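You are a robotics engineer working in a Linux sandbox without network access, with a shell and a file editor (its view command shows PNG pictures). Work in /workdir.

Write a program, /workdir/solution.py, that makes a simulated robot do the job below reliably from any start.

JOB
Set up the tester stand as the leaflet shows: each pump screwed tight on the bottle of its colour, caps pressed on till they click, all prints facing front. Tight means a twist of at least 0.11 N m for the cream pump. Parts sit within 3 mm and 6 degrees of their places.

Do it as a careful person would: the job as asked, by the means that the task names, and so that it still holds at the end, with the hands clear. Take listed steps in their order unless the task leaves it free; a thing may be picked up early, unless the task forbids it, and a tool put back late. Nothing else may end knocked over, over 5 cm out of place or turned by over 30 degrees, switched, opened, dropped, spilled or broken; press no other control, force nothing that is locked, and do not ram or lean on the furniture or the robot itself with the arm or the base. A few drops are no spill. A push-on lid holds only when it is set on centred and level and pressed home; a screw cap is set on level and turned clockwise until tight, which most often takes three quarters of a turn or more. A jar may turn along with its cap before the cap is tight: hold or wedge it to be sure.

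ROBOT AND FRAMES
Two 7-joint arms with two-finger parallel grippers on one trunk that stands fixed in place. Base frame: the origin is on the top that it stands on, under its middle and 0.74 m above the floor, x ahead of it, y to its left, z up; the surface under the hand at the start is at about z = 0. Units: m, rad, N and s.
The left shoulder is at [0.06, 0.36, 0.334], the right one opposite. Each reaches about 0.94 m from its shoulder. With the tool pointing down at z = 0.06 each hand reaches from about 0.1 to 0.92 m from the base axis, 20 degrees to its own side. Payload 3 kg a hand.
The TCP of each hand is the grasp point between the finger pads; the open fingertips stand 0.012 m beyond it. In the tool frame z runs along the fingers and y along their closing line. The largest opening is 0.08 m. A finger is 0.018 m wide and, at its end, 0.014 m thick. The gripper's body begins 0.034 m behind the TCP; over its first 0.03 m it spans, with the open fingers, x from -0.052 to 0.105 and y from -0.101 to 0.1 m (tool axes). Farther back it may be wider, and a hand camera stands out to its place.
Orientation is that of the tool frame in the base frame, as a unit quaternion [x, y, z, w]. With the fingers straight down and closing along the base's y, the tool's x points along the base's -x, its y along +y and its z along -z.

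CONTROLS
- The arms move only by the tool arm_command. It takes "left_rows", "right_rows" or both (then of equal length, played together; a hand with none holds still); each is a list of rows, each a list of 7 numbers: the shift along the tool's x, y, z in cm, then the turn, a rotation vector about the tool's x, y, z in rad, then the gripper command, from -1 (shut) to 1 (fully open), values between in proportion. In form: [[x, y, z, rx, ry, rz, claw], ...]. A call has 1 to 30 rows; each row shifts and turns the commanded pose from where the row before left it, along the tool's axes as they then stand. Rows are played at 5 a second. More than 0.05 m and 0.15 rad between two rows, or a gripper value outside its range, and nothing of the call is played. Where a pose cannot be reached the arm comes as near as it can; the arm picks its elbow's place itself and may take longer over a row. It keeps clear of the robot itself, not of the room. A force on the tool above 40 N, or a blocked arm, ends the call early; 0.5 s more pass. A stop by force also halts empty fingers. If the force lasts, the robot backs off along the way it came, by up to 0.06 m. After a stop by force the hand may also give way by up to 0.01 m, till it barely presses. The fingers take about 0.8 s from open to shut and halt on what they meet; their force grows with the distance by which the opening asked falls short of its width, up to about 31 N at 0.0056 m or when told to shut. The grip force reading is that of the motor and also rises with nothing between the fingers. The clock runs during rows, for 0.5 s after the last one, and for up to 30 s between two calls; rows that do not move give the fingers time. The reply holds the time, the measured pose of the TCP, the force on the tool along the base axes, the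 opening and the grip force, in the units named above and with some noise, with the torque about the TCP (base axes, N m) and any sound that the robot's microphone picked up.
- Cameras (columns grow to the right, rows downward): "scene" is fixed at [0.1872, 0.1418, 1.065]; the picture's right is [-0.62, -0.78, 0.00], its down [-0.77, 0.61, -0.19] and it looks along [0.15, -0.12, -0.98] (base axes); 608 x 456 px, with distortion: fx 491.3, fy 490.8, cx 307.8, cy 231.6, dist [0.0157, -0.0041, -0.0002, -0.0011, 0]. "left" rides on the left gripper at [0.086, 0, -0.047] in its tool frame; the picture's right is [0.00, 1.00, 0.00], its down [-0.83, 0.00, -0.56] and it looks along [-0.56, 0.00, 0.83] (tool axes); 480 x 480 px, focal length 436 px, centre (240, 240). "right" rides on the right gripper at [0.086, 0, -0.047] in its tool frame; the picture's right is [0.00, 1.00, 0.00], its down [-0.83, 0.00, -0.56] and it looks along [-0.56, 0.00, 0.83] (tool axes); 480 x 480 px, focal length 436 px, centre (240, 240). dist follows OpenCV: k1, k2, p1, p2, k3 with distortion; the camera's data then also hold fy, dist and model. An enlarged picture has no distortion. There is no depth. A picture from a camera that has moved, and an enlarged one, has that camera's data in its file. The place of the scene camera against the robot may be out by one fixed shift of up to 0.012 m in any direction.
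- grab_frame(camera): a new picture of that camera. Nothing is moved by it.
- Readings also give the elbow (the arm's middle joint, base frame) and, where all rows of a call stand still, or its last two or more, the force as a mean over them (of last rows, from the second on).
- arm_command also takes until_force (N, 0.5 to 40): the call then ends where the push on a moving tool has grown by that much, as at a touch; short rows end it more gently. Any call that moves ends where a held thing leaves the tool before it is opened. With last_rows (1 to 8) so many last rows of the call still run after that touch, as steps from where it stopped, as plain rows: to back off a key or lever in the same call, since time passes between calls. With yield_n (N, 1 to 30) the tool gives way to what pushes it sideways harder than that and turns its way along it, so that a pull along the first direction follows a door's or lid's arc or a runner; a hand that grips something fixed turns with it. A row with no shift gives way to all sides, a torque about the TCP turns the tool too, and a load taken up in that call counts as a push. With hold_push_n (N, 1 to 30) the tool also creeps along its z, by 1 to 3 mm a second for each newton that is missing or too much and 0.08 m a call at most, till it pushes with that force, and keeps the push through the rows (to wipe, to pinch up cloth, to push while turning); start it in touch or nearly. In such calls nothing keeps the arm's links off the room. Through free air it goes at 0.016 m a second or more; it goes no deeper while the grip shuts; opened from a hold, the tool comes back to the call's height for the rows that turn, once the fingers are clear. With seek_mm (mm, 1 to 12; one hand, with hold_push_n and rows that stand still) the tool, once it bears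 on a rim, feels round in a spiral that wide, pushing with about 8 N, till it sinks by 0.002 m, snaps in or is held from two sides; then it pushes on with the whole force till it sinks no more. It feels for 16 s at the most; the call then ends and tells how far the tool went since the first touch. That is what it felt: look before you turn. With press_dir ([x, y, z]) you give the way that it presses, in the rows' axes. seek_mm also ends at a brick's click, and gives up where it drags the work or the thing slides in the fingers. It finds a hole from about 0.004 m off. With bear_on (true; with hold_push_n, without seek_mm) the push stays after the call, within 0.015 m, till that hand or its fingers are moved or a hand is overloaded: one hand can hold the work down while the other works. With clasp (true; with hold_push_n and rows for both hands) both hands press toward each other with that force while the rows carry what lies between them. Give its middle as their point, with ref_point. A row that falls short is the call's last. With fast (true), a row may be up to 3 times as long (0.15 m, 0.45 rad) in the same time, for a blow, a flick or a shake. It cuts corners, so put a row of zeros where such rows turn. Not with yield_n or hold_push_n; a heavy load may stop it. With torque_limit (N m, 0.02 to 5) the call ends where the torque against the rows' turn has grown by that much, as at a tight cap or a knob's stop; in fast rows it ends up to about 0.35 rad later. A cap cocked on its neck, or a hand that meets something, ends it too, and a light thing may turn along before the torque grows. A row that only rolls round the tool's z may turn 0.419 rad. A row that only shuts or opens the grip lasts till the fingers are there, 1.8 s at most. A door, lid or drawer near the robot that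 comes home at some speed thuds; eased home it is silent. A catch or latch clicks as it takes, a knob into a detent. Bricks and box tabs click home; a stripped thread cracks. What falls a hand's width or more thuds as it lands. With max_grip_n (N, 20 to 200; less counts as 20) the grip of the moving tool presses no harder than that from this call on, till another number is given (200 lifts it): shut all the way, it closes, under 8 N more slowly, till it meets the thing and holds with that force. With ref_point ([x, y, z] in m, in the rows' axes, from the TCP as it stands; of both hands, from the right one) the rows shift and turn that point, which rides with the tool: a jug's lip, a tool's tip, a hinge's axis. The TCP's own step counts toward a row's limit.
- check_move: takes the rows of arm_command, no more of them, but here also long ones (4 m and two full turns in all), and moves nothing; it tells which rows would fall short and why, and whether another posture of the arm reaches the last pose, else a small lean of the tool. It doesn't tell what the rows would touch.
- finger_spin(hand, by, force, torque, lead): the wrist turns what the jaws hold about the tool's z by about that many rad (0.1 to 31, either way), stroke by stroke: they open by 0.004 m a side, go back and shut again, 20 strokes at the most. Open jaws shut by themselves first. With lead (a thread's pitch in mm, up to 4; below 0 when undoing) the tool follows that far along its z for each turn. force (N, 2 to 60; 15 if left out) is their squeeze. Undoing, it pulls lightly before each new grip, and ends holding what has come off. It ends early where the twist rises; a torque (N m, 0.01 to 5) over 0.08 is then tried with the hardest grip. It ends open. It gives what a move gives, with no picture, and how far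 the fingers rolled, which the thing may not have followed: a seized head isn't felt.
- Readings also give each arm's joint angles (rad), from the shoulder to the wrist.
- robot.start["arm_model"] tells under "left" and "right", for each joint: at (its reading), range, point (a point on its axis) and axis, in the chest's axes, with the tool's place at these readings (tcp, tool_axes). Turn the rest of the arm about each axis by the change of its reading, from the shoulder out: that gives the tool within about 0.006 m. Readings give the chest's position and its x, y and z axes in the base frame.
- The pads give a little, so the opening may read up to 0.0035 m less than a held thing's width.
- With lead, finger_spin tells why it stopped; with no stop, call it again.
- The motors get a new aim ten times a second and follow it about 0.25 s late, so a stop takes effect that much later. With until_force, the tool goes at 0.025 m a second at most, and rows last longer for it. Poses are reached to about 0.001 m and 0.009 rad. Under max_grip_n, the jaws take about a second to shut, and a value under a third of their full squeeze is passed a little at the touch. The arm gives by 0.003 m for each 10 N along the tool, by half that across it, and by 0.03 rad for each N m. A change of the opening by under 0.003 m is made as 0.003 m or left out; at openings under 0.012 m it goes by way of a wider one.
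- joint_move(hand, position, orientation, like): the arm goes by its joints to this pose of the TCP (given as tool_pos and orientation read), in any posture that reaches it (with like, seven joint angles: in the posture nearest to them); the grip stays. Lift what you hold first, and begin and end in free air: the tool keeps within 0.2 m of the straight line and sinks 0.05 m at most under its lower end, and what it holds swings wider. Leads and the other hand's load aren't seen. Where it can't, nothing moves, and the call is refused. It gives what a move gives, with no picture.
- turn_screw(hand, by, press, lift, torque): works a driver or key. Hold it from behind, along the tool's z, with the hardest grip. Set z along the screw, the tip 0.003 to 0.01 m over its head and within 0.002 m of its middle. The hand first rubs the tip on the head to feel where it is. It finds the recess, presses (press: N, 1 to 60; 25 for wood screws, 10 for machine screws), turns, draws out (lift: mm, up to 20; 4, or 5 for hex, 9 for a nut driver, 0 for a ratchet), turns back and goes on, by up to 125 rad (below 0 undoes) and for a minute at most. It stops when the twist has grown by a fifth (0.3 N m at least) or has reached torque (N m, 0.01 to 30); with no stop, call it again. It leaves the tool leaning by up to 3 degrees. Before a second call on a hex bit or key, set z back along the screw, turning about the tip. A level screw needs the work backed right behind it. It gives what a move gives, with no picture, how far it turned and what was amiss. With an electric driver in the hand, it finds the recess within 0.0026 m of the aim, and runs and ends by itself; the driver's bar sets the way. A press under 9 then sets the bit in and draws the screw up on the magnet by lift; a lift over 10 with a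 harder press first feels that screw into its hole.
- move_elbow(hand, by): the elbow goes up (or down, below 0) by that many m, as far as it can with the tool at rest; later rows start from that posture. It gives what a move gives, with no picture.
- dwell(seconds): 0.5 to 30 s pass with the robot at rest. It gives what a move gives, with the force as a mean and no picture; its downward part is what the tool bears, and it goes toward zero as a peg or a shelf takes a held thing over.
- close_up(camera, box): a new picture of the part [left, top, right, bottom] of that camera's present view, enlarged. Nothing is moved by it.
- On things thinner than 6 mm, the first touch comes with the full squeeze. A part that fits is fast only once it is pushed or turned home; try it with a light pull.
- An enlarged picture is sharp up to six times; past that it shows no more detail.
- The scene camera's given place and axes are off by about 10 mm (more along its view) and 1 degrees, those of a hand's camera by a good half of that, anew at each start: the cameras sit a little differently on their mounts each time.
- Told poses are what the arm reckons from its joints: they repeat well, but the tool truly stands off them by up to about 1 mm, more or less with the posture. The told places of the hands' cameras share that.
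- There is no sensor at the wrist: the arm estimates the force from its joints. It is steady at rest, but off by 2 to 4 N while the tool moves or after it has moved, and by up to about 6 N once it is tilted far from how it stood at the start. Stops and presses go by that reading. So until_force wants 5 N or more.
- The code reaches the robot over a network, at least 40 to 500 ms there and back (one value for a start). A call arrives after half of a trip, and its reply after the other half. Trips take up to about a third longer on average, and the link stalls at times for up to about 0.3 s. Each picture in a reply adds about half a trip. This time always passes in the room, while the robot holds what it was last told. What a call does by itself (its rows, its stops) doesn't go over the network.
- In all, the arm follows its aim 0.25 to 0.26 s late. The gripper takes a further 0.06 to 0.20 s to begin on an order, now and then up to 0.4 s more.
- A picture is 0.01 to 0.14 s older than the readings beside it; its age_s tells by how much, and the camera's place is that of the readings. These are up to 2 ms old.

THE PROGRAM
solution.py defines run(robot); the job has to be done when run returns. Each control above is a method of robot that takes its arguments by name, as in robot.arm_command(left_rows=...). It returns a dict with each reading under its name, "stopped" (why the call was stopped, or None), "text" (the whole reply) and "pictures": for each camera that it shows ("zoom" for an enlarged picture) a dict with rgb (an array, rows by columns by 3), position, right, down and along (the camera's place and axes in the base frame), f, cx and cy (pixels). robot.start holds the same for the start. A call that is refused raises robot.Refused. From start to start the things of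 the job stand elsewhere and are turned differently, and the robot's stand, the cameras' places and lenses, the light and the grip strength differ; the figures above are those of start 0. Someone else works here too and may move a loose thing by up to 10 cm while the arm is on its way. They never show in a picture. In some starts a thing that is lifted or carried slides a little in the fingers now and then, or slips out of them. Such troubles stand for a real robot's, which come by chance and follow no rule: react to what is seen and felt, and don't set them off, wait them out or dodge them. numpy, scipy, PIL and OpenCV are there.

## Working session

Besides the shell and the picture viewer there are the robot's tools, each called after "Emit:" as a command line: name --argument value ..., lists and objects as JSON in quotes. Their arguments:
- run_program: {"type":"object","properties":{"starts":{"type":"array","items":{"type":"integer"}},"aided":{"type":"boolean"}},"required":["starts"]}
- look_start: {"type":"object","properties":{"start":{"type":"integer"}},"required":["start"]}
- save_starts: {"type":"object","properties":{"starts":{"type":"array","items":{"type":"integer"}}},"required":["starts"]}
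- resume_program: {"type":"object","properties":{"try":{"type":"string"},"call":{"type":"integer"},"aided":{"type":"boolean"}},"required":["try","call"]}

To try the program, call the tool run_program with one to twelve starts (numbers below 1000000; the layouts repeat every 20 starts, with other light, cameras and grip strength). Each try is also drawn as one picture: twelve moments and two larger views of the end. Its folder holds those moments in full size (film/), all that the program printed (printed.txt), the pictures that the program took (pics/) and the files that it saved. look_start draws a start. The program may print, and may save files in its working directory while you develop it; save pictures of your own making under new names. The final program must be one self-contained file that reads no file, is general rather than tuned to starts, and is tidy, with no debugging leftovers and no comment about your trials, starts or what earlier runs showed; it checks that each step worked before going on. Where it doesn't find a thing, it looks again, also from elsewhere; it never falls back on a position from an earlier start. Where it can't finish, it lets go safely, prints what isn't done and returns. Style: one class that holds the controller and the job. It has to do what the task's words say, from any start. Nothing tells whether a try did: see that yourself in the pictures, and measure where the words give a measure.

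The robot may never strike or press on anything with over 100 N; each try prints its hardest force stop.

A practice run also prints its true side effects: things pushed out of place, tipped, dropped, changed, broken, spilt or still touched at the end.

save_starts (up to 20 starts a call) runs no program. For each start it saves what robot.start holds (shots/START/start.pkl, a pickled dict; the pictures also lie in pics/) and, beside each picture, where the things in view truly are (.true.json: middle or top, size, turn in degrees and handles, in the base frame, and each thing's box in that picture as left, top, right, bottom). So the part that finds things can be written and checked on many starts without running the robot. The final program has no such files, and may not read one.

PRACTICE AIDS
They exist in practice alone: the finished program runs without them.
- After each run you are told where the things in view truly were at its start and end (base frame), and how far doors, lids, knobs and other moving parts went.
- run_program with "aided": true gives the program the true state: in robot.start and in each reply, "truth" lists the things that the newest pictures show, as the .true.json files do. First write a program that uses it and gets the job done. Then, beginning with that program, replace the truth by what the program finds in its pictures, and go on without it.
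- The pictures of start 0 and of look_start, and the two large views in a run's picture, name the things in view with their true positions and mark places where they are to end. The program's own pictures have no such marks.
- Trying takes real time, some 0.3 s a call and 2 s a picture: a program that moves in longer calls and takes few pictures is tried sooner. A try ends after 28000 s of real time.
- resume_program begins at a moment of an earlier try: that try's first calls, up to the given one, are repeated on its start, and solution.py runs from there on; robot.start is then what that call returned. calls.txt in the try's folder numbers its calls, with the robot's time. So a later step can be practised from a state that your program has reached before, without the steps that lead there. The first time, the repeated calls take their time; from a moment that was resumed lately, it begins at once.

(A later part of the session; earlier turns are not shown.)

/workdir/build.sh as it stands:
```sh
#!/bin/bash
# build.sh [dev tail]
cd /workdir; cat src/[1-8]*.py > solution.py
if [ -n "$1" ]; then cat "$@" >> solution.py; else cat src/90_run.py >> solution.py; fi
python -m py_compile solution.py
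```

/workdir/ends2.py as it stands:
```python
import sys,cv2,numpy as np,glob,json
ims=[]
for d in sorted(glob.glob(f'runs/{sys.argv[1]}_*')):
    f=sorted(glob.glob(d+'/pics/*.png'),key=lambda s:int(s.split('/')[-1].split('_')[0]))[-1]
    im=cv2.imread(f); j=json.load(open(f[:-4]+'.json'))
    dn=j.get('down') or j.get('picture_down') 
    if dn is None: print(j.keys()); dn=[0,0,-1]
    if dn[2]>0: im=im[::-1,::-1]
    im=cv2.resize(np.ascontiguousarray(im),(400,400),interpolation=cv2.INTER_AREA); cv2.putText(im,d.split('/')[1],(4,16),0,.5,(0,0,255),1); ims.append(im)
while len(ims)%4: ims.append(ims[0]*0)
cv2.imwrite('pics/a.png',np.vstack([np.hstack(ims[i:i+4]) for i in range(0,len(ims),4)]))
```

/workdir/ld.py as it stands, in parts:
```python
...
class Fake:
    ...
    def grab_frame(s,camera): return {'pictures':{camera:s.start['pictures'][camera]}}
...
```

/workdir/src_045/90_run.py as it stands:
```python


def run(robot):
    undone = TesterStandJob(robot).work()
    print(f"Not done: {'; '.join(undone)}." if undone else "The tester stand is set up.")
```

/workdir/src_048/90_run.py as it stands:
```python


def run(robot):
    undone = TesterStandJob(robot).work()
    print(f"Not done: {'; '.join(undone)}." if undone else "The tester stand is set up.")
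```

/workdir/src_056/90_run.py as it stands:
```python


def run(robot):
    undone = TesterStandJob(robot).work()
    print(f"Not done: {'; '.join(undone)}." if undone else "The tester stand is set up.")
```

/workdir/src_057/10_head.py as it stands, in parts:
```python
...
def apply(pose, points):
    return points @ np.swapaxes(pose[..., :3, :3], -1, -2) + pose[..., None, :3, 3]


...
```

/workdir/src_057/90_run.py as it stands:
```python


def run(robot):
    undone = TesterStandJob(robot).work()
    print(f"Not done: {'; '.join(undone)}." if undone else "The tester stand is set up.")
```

```bash
cd /workdir && cat > solution.py <<'E'
import numpy as np
from scipy.spatial.transform import Rotation as Ro
def state(robot):
    r = robot.grab_frame(camera="right")
    T = {t["name"][-4:]: t for t in r.get("truth", []) if t["name"][-4:] in ("pump", "ttle") and abs(t["centre"][1] + 0.2) < .02}
    return (T["pump"]["yaw"] - T["ttle"]["yaw"]) % 360, T["pump"]["centre"][2]
def run(robot):
    rng = np.random.default_rng(0); r = robot.start
    R0, p0 = Ro.from_quat(r["right_orientation"]), np.array(r["right_tool_pos"])
    def goto(r, a, off, g):
        R = Ro.from_quat(r["right_orientation"]); d = R.inv().apply(p0 + off - [0, 0, a * .003 / 6.28] - r["right_tool_pos"]) * 100
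        t = (R.inv() * R0 * Ro.from_rotvec([0, 0, a])).as_rotvec() / 7
        return robot.arm_command(right_rows=[[*d, 0, 0, 0, g]] + [[0, 0, 0, *t, g]] * 7)
    hold = lambda g: robot.arm_command(right_rows=[[0, 0, 0, 0, 0, 0, g]] * 5)
    for torque in [0.18] * 24 + [0.21] * 10 + [0.25] * 4:
        off = np.append(rng.normal(0, .0005, 2), 0)
        r = goto(r, 0, off, 0.05)
        r = robot.finger_spin(hand="right", by=2.3, force=20, torque=torque, lead=3); why, rolled = r["stopped"], r["fingers rolled"]
        r = hold(0.05)
        print(torque, (off[:2] * 1000).round(1), rolled, state(robot), "" if "torque asked" in (why or "") else why, r.get("heard") or "")
        a = rng.uniform(0.5, 2.0)
        r = goto(r, a, np.zeros(3), 0.05); r = hold(-1); r = goto(r, 0, np.zeros(3), -1); r = hold(0.05)
E
```

```text
(no output)
```

Emit:
resume_program --try "057_start3015" --call 300 --aided true

```text
start 3015: the program ran to its end; ended at 1658 s after 304 calls; force stops 0; side effects: none; picture: runs/064_start3015/film.png
truly, at the start (base frame, m): hand cream bottle middle [0.288, 0.102, 0.048], turned -28.0 degrees; hand cream bottle middle [0.33, 0.042, 0.048], turned 5.0 degrees; poster card middle [0.491, 0.105, 0.098], turned -53.0 degrees; price block middle [0.256, -0.054, 0.013], turned -91.0 degrees; cream pump middle [0.368, -0.543, 0.064], turned -118.0 degrees; dust cap middle [0.277, -0.415, 0.015], turned -77.0 degrees; cream pump middle [0.42, -0.446, 0.064], turned -118.0 degrees; dust cap middle [0.284, -0.47, 0.015], turned -71.0 degrees; cream pump middle [0.394, -0.495, 0.064], turned -118.0 degrees; dust cap middle [0.27, -0.565, 0.015], turned -101.0 degrees; leaflet middle [0.68, -0.197, 0.273], turned -89.0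 degrees; pump rack middle [0.394, -0.495, 0.037], turned -118.0 degrees; card rest middle [0.491, 0.105, 0.016], turned -53.0 degrees
truly, at the end (base frame, m): hand cream bottle middle [0.36, -0.115, 0.06], turned -88.0 degrees; hand cream bottle middle [0.36, -0.2, 0.06], turned -90.0 degrees; hand cream bottle middle [0.36, -0.284, 0.06], turned -90.0 degrees; poster card middle [0.491, 0.105, 0.098], turned -53.0 degrees; price block middle [0.256, -0.054, 0.013], turned -91.0 degrees; dust cap middle [0.277, -0.415, 0.015], turned -77.0 degrees; cream pump middle [0.36, -0.2, 0.085], turned 138.0 degrees; dust cap middle [0.284, -0.47, 0.015], turned -71.0 degrees; cream pump middle [0.394, -0.495, 0.064], turned -118.0 degrees; dust cap middle [0.27, -0.565, 0.015], turned -101.0 degrees; pump rack middle [0.394, -0.495, 0.037], turned -118.0 degrees; leaflet middle [0.68, -0.197, 0.273], turned -89.0 degrees; card rest middle [0.491, 0.105, 0.016], turned -53.0 degrees
0.18 [ 0.1 -0.1] 1.518 (203.0, 0.084)  
0.18 [ 0.1 -0.3] 0.384 (199.0, 0.084)  
0.18 [0.7 0.5] 1.518 (198.0, 0.084)  
0.18 [-0.6 -0.3] 1.117 (200.0, 0.084)  
0.18 [-1.2 -0.1] 0.192 (200.0, 0.084)  
0.18 [-0.4 -0.3] 1.518 (200.0, 0.084)  
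0.18 [0.2 0.5] 1.117 (200.0, 0.084)  
0.18 [ 0.7 -0.3] 0.209 (199.0, 0.084)  
0.18 [0.5 0. ] 1.239 (203.0, 0.084)  
0.18 [-0.5 -0.2] 1.518 (200.0, 0.084)  
0.18 [-0.5 -0.1] 1.518 (199.0, 0.084)  
0.18 [0.3 0.1] 0.384 (199.0, 0.084)  
0.18 [-0.3 -0.1] 0.733 (199.0, 0.084)  
0.18 [ 0.7 -0.6] 1.518 (200.0, 0.084)  
0.18 [0.7 0.4] 0.733 (199.0, 0.084)  
0.18 [-0.2  0.7] 1.518 (198.0, 0.084)  
0.18 [0.9 0.7] 1.117 (203.0, 0.084)  
0.18 [-0.6 -0. ] 1.501 (201.0, 0.084)  
0.18 [-0.6  0.2] 0.384 (200.0, 0.084)  
0.18 [ 0.3 -0.6] 1.1 (200.0, 0.084)  
0.18 [-0.2 -0.6] 0.384 (199.0, 0.084)  
0.18 [-0.2  0.2] 0.384 (199.0, 0.084)  
0.18 [0.8 0.7] 1.518 (198.0, 0.084)  
0.18 [-1.1  0. ] 0.733 (201.0, 0.084)  
0.21 [ 0.5 -0.3] 1.623 (199.0, 0.084)  
0.21 [0.3 0.9] 1.431 (199.0, 0.084)  
0.21 [-0.3  0.5] 1.623 (198.0, 0.084)  
0.21 [1.  0.1] 1.623 (199.0, 0.084)  
0.21 [-0.2 -0.5] 1.623 (199.0, 0.084)  
0.21 [0.3 0.3] 1.518 (198.0, 0.084)  
0.21 [-0.4  0.8] 1.623 (198.0, 0.084)  
0.21 [ 0.8 -0.2] 0.471 (199.0, 0.084)  
0.21 [0.1 0.5] 1.623 (198.0, 0.084)  
0.21 [-0.3 -0.7] 1.518 (198.0, 0.084)  
0.25 [0.3 0.5] 0.733 (200.0, 0.084)  
0.25 [-0.5  0.4] 1.222 (199.0, 0.084)  
0.25 [-0.4  0.3] 1.518 (198.0, 0.084)  
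0.25 [ 0.2 -0.3] 1.518 (198.0, 0.084)
```

```bash
cd /workdir && ./build.sh && cmp solution.py solution_057.py && echo same
```

```text
same
```

Emit:
run_program --starts '[3023,3024,3025,3026,3027,3028,3029,3030,3033,3035,3038,3041]' --aided false

```text
start 3023: the program ran to its end; ended at 1288 s after 589 calls; force stops 0; side effects: none; picture: runs/065_start3023/film.png
truly, at the start (base frame, m): hand cream bottle middle [0.45, 0.506, 0.048], turned -73.0 degrees; hand cream bottle middle [0.208, 0.6, 0.048], turned -14.0 degrees; hand cream bottle middle [0.355, 0.432, 0.048], turned -34.0 degrees; poster card middle [0.524, 0.437, 0.098], turned -91.0 degrees; price block middle [0.093, 0.089, 0.013], turned -21.0 degrees; cream pump middle [0.487, -0.112, 0.064], turned -81.0 degrees; dust cap middle [0.347, -0.036, 0.015], turned 171.0 degrees; cream pump middle [0.47, -0.004, 0.064], turned -81.0 degrees; dust cap middle [0.339, -0.083, 0.015], turned -102.0 degrees; cream pump middle [0.478, -0.058, 0.064], turned -81.0 degrees; dust cap middle [0.214, -0.049, 0.015], turned 159.0 degrees; leaflet middle [0.684, 0.2, 0.273], turned -90.0 degrees; pump rack middle [0.478, -0.058, 0.037], turned -81.0 degrees; card rest middle [0.524, 0.437, 0.016], turned -91.0 degrees
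truly, at the end (base frame, m): hand cream bottle middle [0.36, 0.285, 0.06], turned -89.0 degrees; hand cream bottle middle [0.36, 0.199, 0.06], turned -90.0 degrees; hand cream bottle middle [0.36, 0.115, 0.06], turned -90.0 degrees; poster card middle [0.42, 0.2, 0.102], turned -90.0 degrees; price block middle [0.306, 0.2, 0.025], turned -90.0 degrees; cream pump middle [0.36, 0.285, 0.084], turned 139.0 degrees; dust cap middle [0.36, 0.199, 0.126], turned 124.0 degrees; cream pump middle [0.36, 0.199, 0.084], turned 111.0 degrees; dust cap middle [0.36, 0.115, 0.126], turned -47.0 degrees; cream pump middle [0.36, 0.115, 0.084], turned 124.0 degrees; dust cap middle [0.36, 0.285, 0.126], turned 6.0 degrees
Setback: the card does not sit in its place.
The tester stand is set up.

start 3024: the program ran to its end; ended at 1308 s after 577 calls; force stops 0; side effects: none; picture: runs/065_start3024/film.png
truly, at the start (base frame, m): hand cream bottle middle [0.112, -0.035, 0.048], turned 89.0 degrees; hand cream bottle middle [0.205, -0.093, 0.048], turned -28.0 degrees; poster card middle [0.271, 0.135, 0.098], turned -71.0 degrees; price block middle [0.377, -0.418, 0.013], turned 171.0 degrees; cream pump middle [0.705, -0.307, 0.064], turned -43.0 degrees; dust cap middle [0.617, -0.362, 0.015], turned -10.0 degrees; cream pump middle [0.624, -0.232, 0.064], turned -43.0 degrees; dust cap middle [0.52, -0.492, 0.015], turned 174.0 degrees; cream pump middle [0.664, -0.269, 0.064], turned -43.0 degrees; dust cap middle [0.677, -0.402, 0.015], turned -82.0 degrees; leaflet middle [0.625, 0.059, 0.273], turned -45.0 degrees; pump rack middle [0.664, -0.269, 0.037], turned -43.0 degrees; card rest middle [0.271, 0.135, 0.016], turned -71.0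 degrees
truly, at the end (base frame, m): hand cream bottle middle [0.336, -0.11, 0.06], turned -44.0 degrees; hand cream bottle middle [0.396, -0.17, 0.06], turned -44.0 degrees; hand cream bottle middle [0.456, -0.23, 0.06], turned -44.0 degrees; poster card middle [0.439, -0.127, 0.102], turned -45.0 degrees; price block middle [0.358, -0.208, 0.025], turned -45.0 degrees; cream pump middle [0.336, -0.11, 0.084], turned -146.0 degrees; dust cap middle [0.396, -0.17, 0.126], turned -50.0 degrees; cream pump middle [0.396, -0.17, 0.084], turned -160.0 degrees; dust cap middle [0.336, -0.11, 0.126], turned -133.0 degrees; cream pump middle [0.456, -0.23, 0.084], turned 157.0 degrees; dust cap middle [0.456, -0.23, 0.126], turned 40.0 degrees
Setback: the block is no longer where it was seen.
The tester stand is set up.

start 3025: the program ran to its end; ended at 1208 s after 563 calls; force stops 0; side effects: none; picture: runs/065_start3025/film.png
truly, at the start (base frame, m): hand cream bottle middle [0.303, 0.21, 0.048], turned -76.0 degrees; hand cream bottle middle [0.23, 0.182, 0.048], turned -6.0 degrees; hand cream bottle middle [0.369, 0.155, 0.048], turned 147.0 degrees; poster card middle [0.54, 0.096, 0.098], turned -79.0 degrees; price block middle [0.253, 0.066, 0.013], turned -106.0 degrees; cream pump middle [0.379, -0.477, 0.064], turned -104.0 degrees; dust cap middle [0.268, -0.321, 0.015], turned -69.0 degrees; cream pump middle [0.406, -0.37, 0.064], turned -104.0 degrees; dust cap middle [0.275, -0.369, 0.015], turned -101.0 degrees; cream pump middle [0.393, -0.424, 0.064], turned -104.0 degrees; dust cap middle [0.265, -0.438, 0.015], turned -120.0 degrees; leaflet middle [0.683, -0.113, 0.273], turned -91.0 degrees; pump rack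 middle [0.393, -0.424, 0.037], turned -104.0 degrees; card rest middle [0.54, 0.096, 0.016], turned -79.0 degrees
truly, at the end (base frame, m): hand cream bottle middle [0.36, -0.015, 0.06], turned -89.0 degrees; hand cream bottle middle [0.36, -0.1, 0.06], turned -89.0 degrees; hand cream bottle middle [0.36, -0.185, 0.06], turned -89.0 degrees; poster card middle [0.42, -0.1, 0.102], turned -90.0 degrees; price block middle [0.305, -0.1, 0.025], turned -90.0 degrees; cream pump middle [0.36, -0.015, 0.084], turned -172.0 degrees; dust cap middle [0.36, -0.1, 0.126], turned -102.0 degrees; cream pump middle [0.36, -0.1, 0.084], turned 126.0 degrees; dust cap middle [0.36, -0.015, 0.126], turned 154.0 degrees; cream pump middle [0.36, -0.185, 0.084], turned 117.0 degrees; dust cap middle [0.36, -0.185, 0.126], turned -94.0 degrees
The tester stand is set up.

start 3026: the program ran to its end; ended at 1266 s after 588 calls; force stops 0; side effects: none; picture: runs/065_start3026/film.png
truly, at the start (base frame, m): hand cream bottle middle [0.382, 0.346, 0.048], turned -66.0 degrees; hand cream bottle middle [0.307, 0.5, 0.048], turned -35.0 degrees; hand cream bottle middle [0.317, 0.292, 0.048], turned -13.0 degrees; poster card middle [0.535, 0.245, 0.098], turned -101.0 degrees; price block middle [0.174, 0.083, 0.013], turned 99.0 degrees; cream pump middle [0.414, -0.284, 0.064], turned -123.0 degrees; dust cap middle [0.303, -0.194, 0.015], turned -68.0 degrees; cream pump middle [0.473, -0.191, 0.064], turned -123.0 degrees; dust cap middle [0.28, -0.13, 0.015], turned -108.0 degrees; cream pump middle [0.444, -0.237, 0.064], turned -123.0 degrees; dust cap middle [0.222, -0.216, 0.015], turned 130.0 degrees; leaflet middle [0.684, 0.05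, 0.273], turned -90.0 degrees; card rest middle [0.535, 0.245, 0.016], turned -101.0 degrees; pump rack middle [0.444, -0.237, 0.037], turned -123.0 degrees
truly, at the end (base frame, m): hand cream bottle middle [0.36, 0.135, 0.06], turned -90.0 degrees; hand cream bottle middle [0.36, 0.05, 0.06], turned -89.0 degrees; hand cream bottle middle [0.36, -0.035, 0.06], turned -90.0 degrees; poster card middle [0.42, 0.051, 0.102], turned -90.0 degrees; price block middle [0.306, 0.05, 0.025], turned -90.0 degrees; cream pump middle [0.36, 0.135, 0.084], turned 108.0 degrees; dust cap middle [0.36, -0.035, 0.126], turned -102.0 degrees; cream pump middle [0.36, 0.05, 0.084], turned 107.0 degrees; dust cap middle [0.36, 0.05, 0.126], turned -82.0 degrees; cream pump middle [0.36, -0.035, 0.084], turned 97.0 degrees; dust cap middle [0.36, 0.135, 0.126], turned 114.0 degrees
Setback: the pink bottle slipped out of the fingers.
The tester stand is set up.

start 3027: the program ran to its end; ended at 1307 s after 587 calls; force stops 0; side effects: none; picture: runs/065_start3027/film.png
truly, at the start (base frame, m): hand cream bottle middle [0.234, 0.085, 0.048], turned -50.0 degrees; hand cream bottle middle [0.141, 0.121, 0.048], turned -76.0 degrees; hand cream bottle middle [0.137, -0.121, 0.048], turned 0.0 degrees; poster card middle [0.325, 0.156, 0.098], turned -52.0 degrees; price block middle [0.456, -0.03, 0.013], turned -21.0 degrees; cream pump middle [0.676, -0.393, 0.064], turned -72.0 degrees; dust cap middle [0.424, -0.374, 0.015], turned -85.0 degrees; cream pump middle [0.643, -0.288, 0.064], turned -72.0 degrees; dust cap middle [0.431, -0.462, 0.015], turned -6.0 degrees; cream pump middle [0.659, -0.341, 0.064], turned -72.0 degrees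; dust cap middle [0.571, -0.536, 0.015], turned -25.0 degrees; leaflet middle [0.604, 0.073, 0.273], turned -45.0 degrees; pump rack middle [0.659, -0.341, 0.037], turned -72.0 degrees
truly, at the end (base frame, m): hand cream bottle middle [0.336, -0.109, 0.06], turned -45.0 degrees; hand cream bottle middle [0.396, -0.17, 0.06], turned -44.0 degrees; hand cream bottle middle [0.456, -0.229, 0.06], turned -45.0 degrees; poster card middle [0.439, -0.128, 0.102], turned -45.0 degrees; price block middle [0.358, -0.209, 0.025], turned -45.0 degrees; cream pump middle [0.336, -0.109, 0.084], turned 148.0 degrees; dust cap middle [0.396, -0.17, 0.126], turned 0.0 degrees; cream pump middle [0.396, -0.17, 0.084], turned 131.0 degrees; dust cap middle [0.456, -0.229, 0.126], turned 133.0 degrees; cream pump middle [0.456, -0.229, 0.084], turned 141.0 degrees; dust cap middle [0.336, -0.109, 0.126], turned 40.0 degrees
The tester stand is set up.

start 3028: the program ran to its end; ended at 1179 s after 544 calls; force stops 0; side effects: none; picture: runs/065_start3028/film.png
truly, at the start (base frame, m): hand cream bottle middle [0.161, -0.121, 0.048], turned -43.0 degrees; hand cream bottle middle [0.147, 0.118, 0.048], turned -58.0 degrees; hand cream bottle middle [0.226, -0.058, 0.048], turned -85.0 degrees; poster card middle [0.373, 0.06, 0.098], turned -53.0 degrees; price block middle [0.36, -0.376, 0.013], turned -133.0 degrees; cream pump middle [0.645, -0.321, 0.064], turned -71.0 degrees; dust cap middle [0.474, -0.346, 0.015], turned -80.0 degrees; cream pump middle [0.609, -0.217, 0.064], turned -71.0 degrees; dust cap middle [0.454, -0.464, 0.015], turned -20.0 degrees; cream pump middle [0.627, -0.269, 0.064], turned -71.0 degrees; dust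 cap middle [0.591, -0.508, 0.015], turned 179.0 degrees; leaflet middle [0.625, 0.059, 0.273], turned -45.0 degrees; pump rack middle [0.627, -0.269, 0.037], turned -71.0 degrees; card rest middle [0.373, 0.06, 0.016], turned -53.0 degrees
truly, at the end (base frame, m): hand cream bottle middle [0.336, -0.109, 0.06], turned -45.0 degrees; hand cream bottle middle [0.396, -0.169, 0.06], turned -44.0 degrees; hand cream bottle middle [0.456, -0.229, 0.06], turned -44.0 degrees; poster card middle [0.439, -0.127, 0.102], turned -45.0 degrees; price block middle [0.357, -0.208, 0.025], turned -45.0 degrees; cream pump middle [0.336, -0.109, 0.084], turned 171.0 degrees; dust cap middle [0.396, -0.169, 0.126], turned -72.0 degrees; cream pump middle [0.396, -0.169, 0.084], turned 134.0 degrees; dust cap middle [0.336, -0.109, 0.126], turned 23.0 degrees; cream pump middle [0.456, -0.229, 0.084], turned 135.0 degrees; dust cap middle [0.456, -0.229, 0.126], turned -12.0 degrees
The tester stand is set up.

start 3029: the program ran to its end; ended at 1438 s after 686 calls; force stops 0; side effects: none; picture: runs/065_start3029/film.png
truly, at the start (base frame, m): hand cream bottle middle [0.07, 0.128, 0.048], turned 119.0 degrees; hand cream bottle middle [-0.038, 0.16, 0.048], turned -78.0 degrees; hand cream bottle middle [0.08, -0.09, 0.048], turned 145.0 degrees; poster card middle [0.213, 0.187, 0.098], turned -28.0 degrees; price block middle [0.451, -0.023, 0.013], turned 136.0 degrees; cream pump middle [0.603, -0.277, 0.064], turned -11.0 degrees; dust cap middle [0.387, -0.286, 0.015], turned -65.0 degrees; dust cap middle [0.416, -0.366, 0.015], turned -40.0 degrees; cream pump middle [0.549, -0.267, 0.064], turned -11.0 degrees; dust cap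 middle [0.49, -0.46, 0.015], turned -42.0 degrees; leaflet middle [0.554, 0.13, 0.273], turned -45.0 degrees; pump rack middle [0.549, -0.267, 0.037], turned -11.0 degrees; card rest middle [0.213, 0.187, 0.016], turned -28.0 degrees
truly, at the end (base frame, m): hand cream bottle middle [0.266, -0.039, 0.06], turned -45.0 degrees; hand cream bottle middle [0.325, -0.099, 0.06], turned -45.0 degrees; hand cream bottle middle [0.386, -0.159, 0.06], turned -45.0 degrees; poster card middle [0.368, -0.057, 0.102], turned -45.0 degrees; price block middle [0.287, -0.138, 0.025], turned -45.0 degrees; cream pump middle [0.266, -0.039, 0.084], turned -168.0 degrees; dust cap middle [0.325, -0.099, 0.126], turned -135.0 degrees; cream pump middle [0.325, -0.099, 0.084], turned -169.0 degrees; dust cap middle [0.266, -0.039, 0.126], turned 38.0 degrees; cream pump middle [0.386, -0.159, 0.084], turned 168.0 degrees; dust cap middle [0.386, -0.159, 0.126], turned -8.0 degrees
The tester stand is set up.

start 3030: the program ran to its end; ended at 1351 s after 640 calls; force stops 0; side effects: none; picture: runs/065_start3030/film.png
truly, at the start (base frame, m): hand cream bottle middle [0.281, 0.424, 0.048], turned -59.0 degrees; hand cream bottle middle [0.206, 0.507, 0.048], turned 95.0 degrees; hand cream bottle middle [0.314, 0.357, 0.048], turned -84.0 degrees; poster card middle [0.436, 0.374, 0.098], turned -123.0 degrees; price block middle [0.475, 0.159, 0.013], turned -89.0 degrees; cream pump middle [0.553, -0.186, 0.064], turned -55.0 degrees; dust cap middle [0.275, -0.089, 0.015], turned -97.0 degrees; cream pump middle [0.49, -0.096, 0.064], turned -55.0 degrees; dust cap middle [0.22, -0.209, 0.015], turned -47.0 degrees; cream pump middle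 [0.522, -0.141, 0.064], turned -55.0 degrees; dust cap middle [0.3, -0.235, 0.015], turned -118.0 degrees; leaflet middle [0.681, 0.102, 0.273], turned -90.0 degrees; card rest middle [0.436, 0.374, 0.016], turned -123.0 degrees; pump rack middle [0.522, -0.141, 0.037], turned -55.0 degrees
truly, at the end (base frame, m): hand cream bottle middle [0.359, 0.186, 0.06], turned -90.0 degrees; hand cream bottle middle [0.36, 0.1, 0.06], turned -89.0 degrees; hand cream bottle middle [0.36, 0.015, 0.06], turned -90.0 degrees; poster card middle [0.42, 0.101, 0.102], turned -90.0 degrees; price block middle [0.305, 0.1, 0.025], turned -90.0 degrees; cream pump middle [0.359, 0.186, 0.084], turned -109.0 degrees; dust cap middle [0.36, 0.015, 0.126], turned -84.0 degrees; cream pump middle [0.36, 0.1, 0.084], turned 151.0 degrees; dust cap middle [0.359, 0.186, 0.126], turned -67.0 degrees; cream pump middle [0.36, 0.015, 0.084], turned 160.0 degrees; dust cap middle [0.36, 0.1, 0.126], turned -16.0 degrees
Setback: the cap 1 is no longer where it was seen.
The tester stand is set up.

start 3033: the program ran to its end; ended at 1190 s after 579 calls; force stops 0; side effects: none; picture: runs/065_start3033/film.png
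truly, at the start (base frame, m): hand cream bottle middle [0.165, -0.14, 0.048], turned 11.0 degrees; hand cream bottle middle [0.076, 0.063, 0.048], turned 164.0 degrees; hand cream bottle middle [0.219, -0.085, 0.048], turned 146.0 degrees; poster card middle [0.211, 0.081, 0.098], turned -46.0 degrees; price block middle [0.34, -0.31, 0.013], turned 110.0 degrees; cream pump middle [0.658, -0.375, 0.064], turned -69.0 degrees; dust cap middle [0.456, -0.459, 0.015], turned -24.0 degrees; cream pump middle [0.619, -0.272, 0.064], turned -69.0 degrees; dust cap middle [0.497, -0.406, 0.015], turned -67.0 degrees; cream pump middle [0.638, -0.324, 0.064], turned -69.0 degrees; dust cap middle [0.567, -0.438, 0.015], turned -30.0 degrees; leaflet middle [0.638, 0.047, 0.273], turned -46.0 degrees
truly, at the end (base frame, m): hand cream bottle middle [0.336, -0.109, 0.06], turned -44.0 degrees; hand cream bottle middle [0.396, -0.169, 0.06], turned -45.0 degrees; hand cream bottle middle [0.457, -0.23, 0.06], turned -45.0 degrees; poster card middle [0.438, -0.127, 0.102], turned -45.0 degrees; price block middle [0.357, -0.208, 0.025], turned -45.0 degrees; cream pump middle [0.336, -0.109, 0.084], turned 158.0 degrees; dust cap middle [0.396, -0.169, 0.126], turned -58.0 degrees; cream pump middle [0.396, -0.169, 0.084], turned 113.0 degrees; dust cap middle [0.336, -0.109, 0.126], turned 13.0 degrees; cream pump middle [0.457, -0.23, 0.084], turned 138.0 degrees; dust cap middle [0.457, -0.23, 0.126], turned 0.0 degrees
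Setback: the card does not sit in its place.
The tester stand is set up.

start 3035: the program ran to its end; ended at 1333 s after 601 calls; force stops 0; side effects: none; picture: runs/065_start3035/film.png
truly, at the start (base frame, m): hand cream bottle middle [0.288, 0.102, 0.048], turned -28.0 degrees; hand cream bottle middle [0.309, 0.178, 0.048], turned -136.0 degrees; hand cream bottle middle [0.33, 0.042, 0.048], turned 5.0 degrees; poster card middle [0.491, 0.105, 0.098], turned -53.0 degrees; price block middle [0.256, -0.054, 0.013], turned -91.0 degrees; cream pump middle [0.368, -0.543, 0.064], turned -118.0 degrees; dust cap middle [0.277, -0.415, 0.015], turned -77.0 degrees; cream pump middle [0.42, -0.446, 0.064], turned -118.0 degrees; cream pump middle [0.394, -0.495, 0.064], turned -118.0 degrees; dust cap middle [0.27, -0.565, 0.015], turned -101.0 degrees; leaflet middle [0.68, -0.197, 0.273], turned -89.0 degrees; pump rack middle [0.394, -0.495, 0.037], turned -118.0 degrees; card rest middle [0.491, 0.105, 0.016], turned -53.0 degrees
truly, at the end (base frame, m): hand cream bottle middle [0.36, -0.115, 0.06], turned -89.0 degrees; hand cream bottle middle [0.36, -0.2, 0.06], turned -90.0 degrees; hand cream bottle middle [0.36, -0.285, 0.06], turned -89.0 degrees; poster card middle [0.42, -0.2, 0.102], turned -90.0 degrees; price block middle [0.306, -0.2, 0.025], turned -90.0 degrees; cream pump middle [0.36, -0.115, 0.084], turned 129.0 degrees; dust cap middle [0.36, -0.115, 0.126], turned 58.0 degrees; cream pump middle [0.36, -0.2, 0.084], turned 106.0 degrees; dust cap middle [0.36, -0.2, 0.126], turned 18.0 degrees; cream pump middle [0.36, -0.285, 0.084], turned -9.0 degrees; dust cap middle [0.36, -0.285, 0.126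], turned -76.0 degrees
Setback: the cap 2 is no longer where it was seen.
The tester stand is set up.

start 3038: the program ran to its end; ended at 1433 s after 673 calls; force stops 0; side effects: none; picture: runs/065_start3038/film.png
truly, at the start (base frame, m): hand cream bottle middle [0.196, 0.038, 0.048], turned -87.0 degrees; hand cream bottle middle [0.33, 0.129, 0.048], turned 173.0 degrees; hand cream bottle middle [0.272, 0.014, 0.048], turned -39.0 degrees; poster card middle [0.456, 0.061, 0.098], turned -57.0 degrees; price block middle [0.245, -0.137, 0.013], turned 105.0 degrees; cream pump middle [0.53, -0.515, 0.064], turned -69.0 degrees; dust cap middle [0.336, -0.419, 0.015], turned -101.0 degrees; cream pump middle [0.491, -0.413, 0.064], turned -69.0 degrees; dust cap middle [0.338, -0.552, 0.015], turned -76.0 degrees; cream pump middle [0.51, -0.464, 0.064], turned -69.0 degrees; leaflet middle [0.684, -0.2, 0.273], turned -90.0 degrees; pump rack middle [0.51, -0.464, 0.037], turned -69.0 degrees; card rest middle [0.456, 0.061, 0.016], turned -57.0 degrees
truly, at the end (base frame, m): hand cream bottle middle [0.36, -0.115, 0.06], turned -89.0 degrees; hand cream bottle middle [0.36, -0.2, 0.06], turned -89.0 degrees; hand cream bottle middle [0.36, -0.285, 0.06], turned -89.0 degrees; poster card middle [0.42, -0.2, 0.102], turned -90.0 degrees; price block middle [0.306, -0.201, 0.025], turned -90.0 degrees; cream pump middle [0.36, -0.115, 0.084], turned 174.0 degrees; dust cap middle [0.36, -0.2, 0.126], turned -61.0 degrees; cream pump middle [0.36, -0.2, 0.084], turned 155.0 degrees; dust cap middle [0.36, -0.115, 0.126], turned 22.0 degrees; cream pump middle [0.36, -0.285, 0.084], turned -60.0 degrees; dust cap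 middle [0.36, -0.285, 0.126], turned -22.0 degrees
The tester stand is set up.

start 3041: the program ran to its end; ended at 1263 s after 585 calls; force stops 0; side effects: none; picture: runs/065_start3041/film.png
truly, at the start (base frame, m): hand cream bottle middle [0.248, 0.05, 0.048], turned -46.0 degrees; hand cream bottle middle [0.22, 0.168, 0.048], turned -124.0 degrees; hand cream bottle middle [0.32, 0.057, 0.048], turned -74.0 degrees; poster card middle [0.478, 0.057, 0.098], turned -122.0 degrees; price block middle [0.3, -0.382, 0.013], turned 6.0 degrees; cream pump middle [0.552, -0.479, 0.064], turned -71.0 degrees; dust cap middle [0.366, -0.499, 0.015], turned -60.0 degrees; cream pump middle [0.516, -0.375, 0.064], turned -71.0 degrees; dust cap middle [0.339, -0.556, 0.015], turned -98.0 degrees; cream pump middle [0.534, -0.427, 0.064], turned -71.0 degrees; dust cap middle [0.267, -0.619, 0.015], turned 138.0 degrees; leaflet middle [0.684, -0.2, 0.273], turned -90.0 degrees; pump rack middle [0.534, -0.427, 0.037], turned -71.0 degrees; card rest middle [0.478, 0.057, 0.016], turned -122.0 degrees
truly, at the end (base frame, m): hand cream bottle middle [0.36, -0.115, 0.06], turned -90.0 degrees; hand cream bottle middle [0.36, -0.199, 0.06], turned -90.0 degrees; hand cream bottle middle [0.36, -0.285, 0.06], turned -90.0 degrees; poster card middle [0.42, -0.2, 0.102], turned -90.0 degrees; price block middle [0.306, -0.2, 0.025], turned -90.0 degrees; cream pump middle [0.36, -0.115, 0.084], turned -114.0 degrees; dust cap middle [0.36, -0.285, 0.126], turned -24.0 degrees; cream pump middle [0.36, -0.199, 0.084], turned -69.0 degrees; dust cap middle [0.36, -0.115, 0.126], turned 57.0 degrees; cream pump middle [0.36, -0.285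, 0.084], turned -94.0 degrees; dust cap middle [0.36, -0.199, 0.126], turned -144.0 degrees
The tester stand is set up.
```

```bash
cd /workdir && python ends2.py 065 && cmp solution.py solution_057.py && echo same; grep -H Setback runs/057_*/printed.txt runs/065_*/printed.txt | sed 's/printed.txt//'; tail -22 solution.py
```

```text
same
runs/057_start3011/:Setback: the green bottle slipped out of the fingers.
runs/057_start3015/:Setback: the cap 1 is no longer where it was seen.
runs/057_start3018/:Setback: the green bottle slipped out of the fingers.
runs/057_start3018/:Setback: the cap 2 slipped out of the fingers.
runs/057_start3018/:Setback: the cap 2 does not sit in its place.
runs/057_start3019/:Setback: the block is no longer where it was seen.
runs/057_start3020/:Setback: the card slipped out of the fingers.
runs/057_start3021/:Setback: the cap 2 is no longer where it was seen.
runs/057_start3022/:Setback: the pink bottle slipped out of the fingers.
runs/065_start3023/:Setback: the card does not sit in its place.
runs/065_start3024/:Setback: the block is no longer where it was seen.
runs/065_start3026/:Setback: the pink bottle slipped out of the fingers.
runs/065_start3030/:Setback: the cap 1 is no longer where it was seen.
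runs/065_start3033/:Setback: the card does not sit in its place.
runs/065_start3035/:Setback: the cap 2 is no longer where it was seen.
            with suppress(*self.troubles):
                if arm.load:
                    self.glide(arm, shift(z=-self.tool(arm)[2, 3]) @ self.tool(arm), 0.005, touch=6)
                    self.let_go(arm, Record(opening=self.width(arm) + 0.016, top=HIGH, over=STRAIGHT))
                if self.stand.stage:
                    self.travel(arm, self.parking(arm))

    def work(self):
        """Does the job, and tells what is left undone."""
        steps = self.steps()
        while (undone := [step for step in steps if step.thing.stage < step.stage]) and undone[0].tries < TRIES:
            self.attempt(undone[0])
        faults = [step.aim for step in undone]
        with suppress(*self.troubles):
            faults = faults or self.review()
        self.withdraw()
        return faults


def run(robot):
    undone = TesterStandJob(robot).work()
    print(f"Not done: {'; '.join(undone)}." if undone else "The tester stand is set up.")
```

View /workdir/pics/a.png

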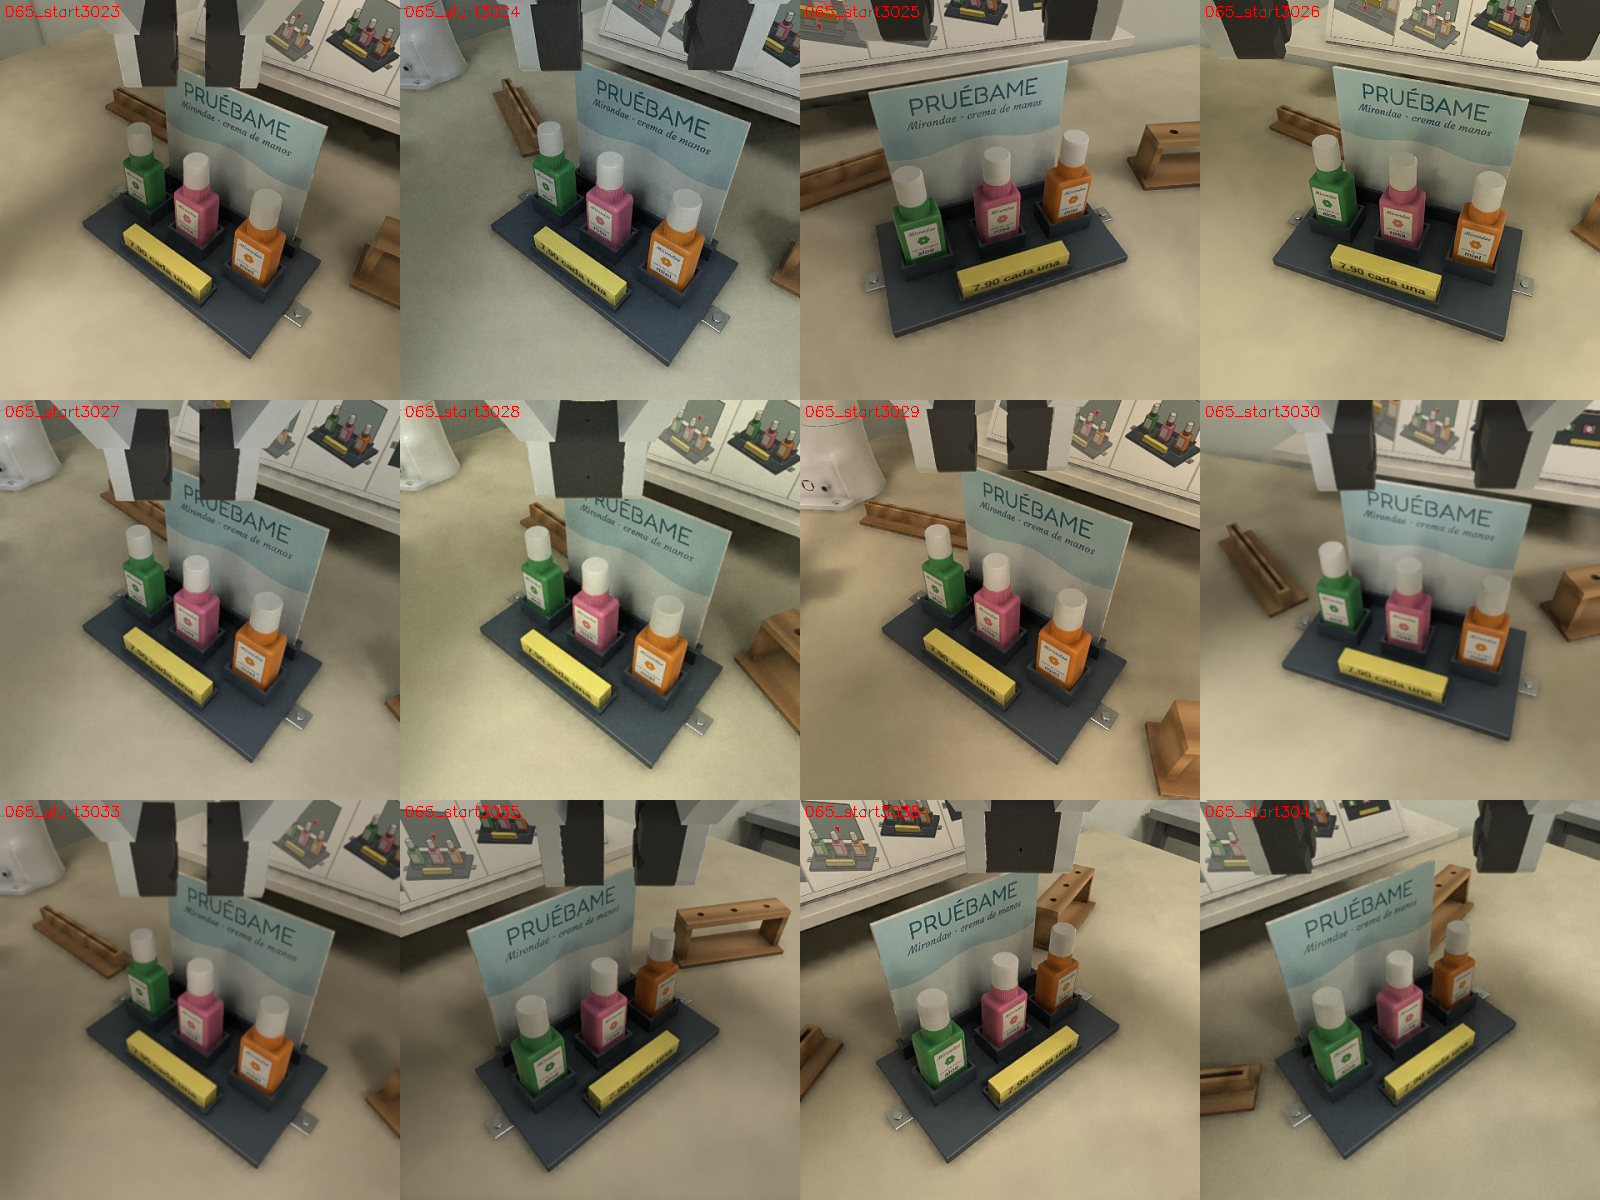

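View /workdir/runs/057_start3018/film.png

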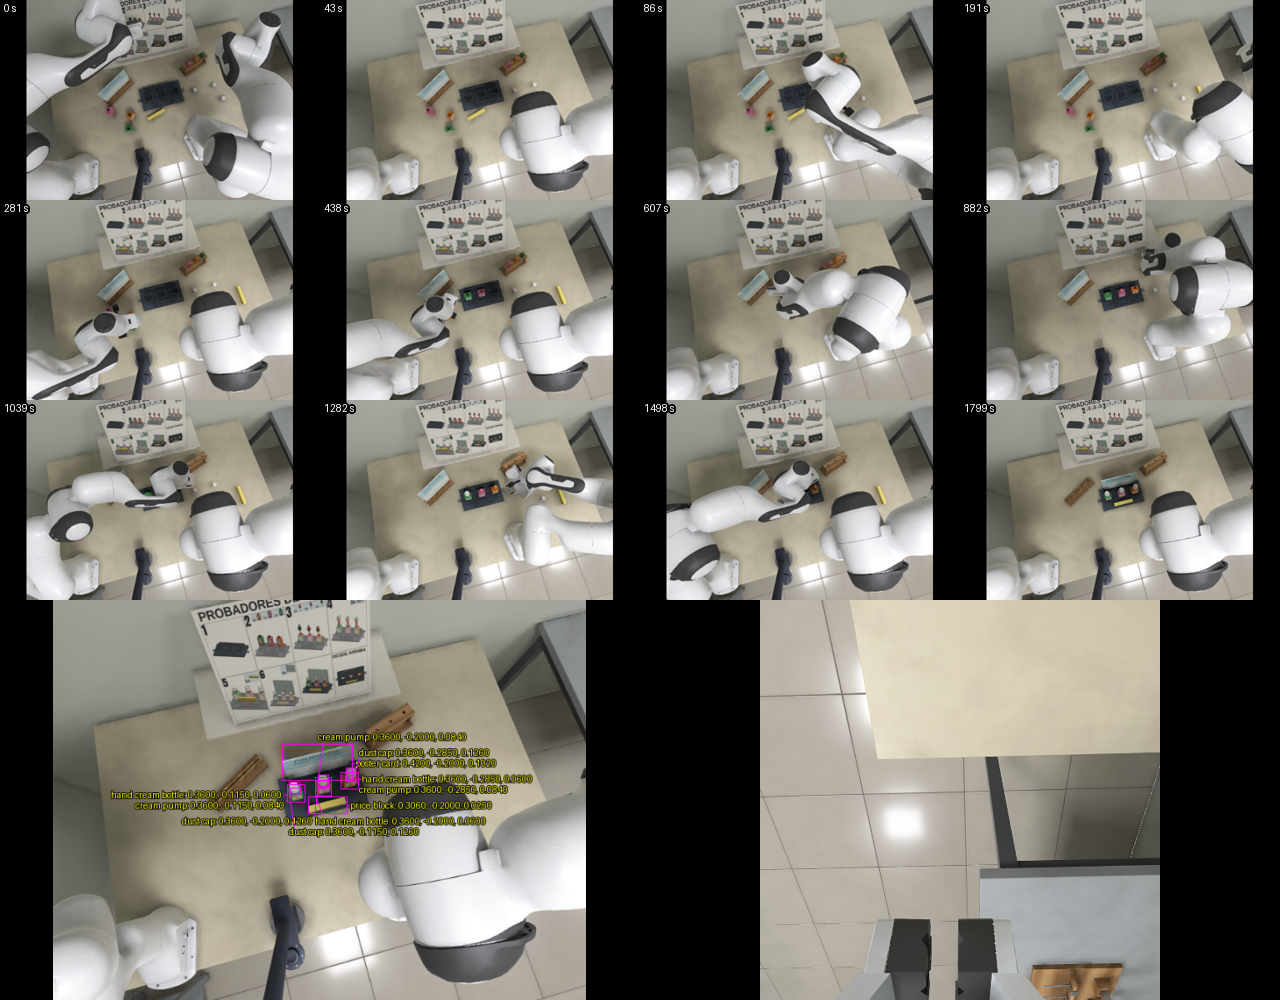

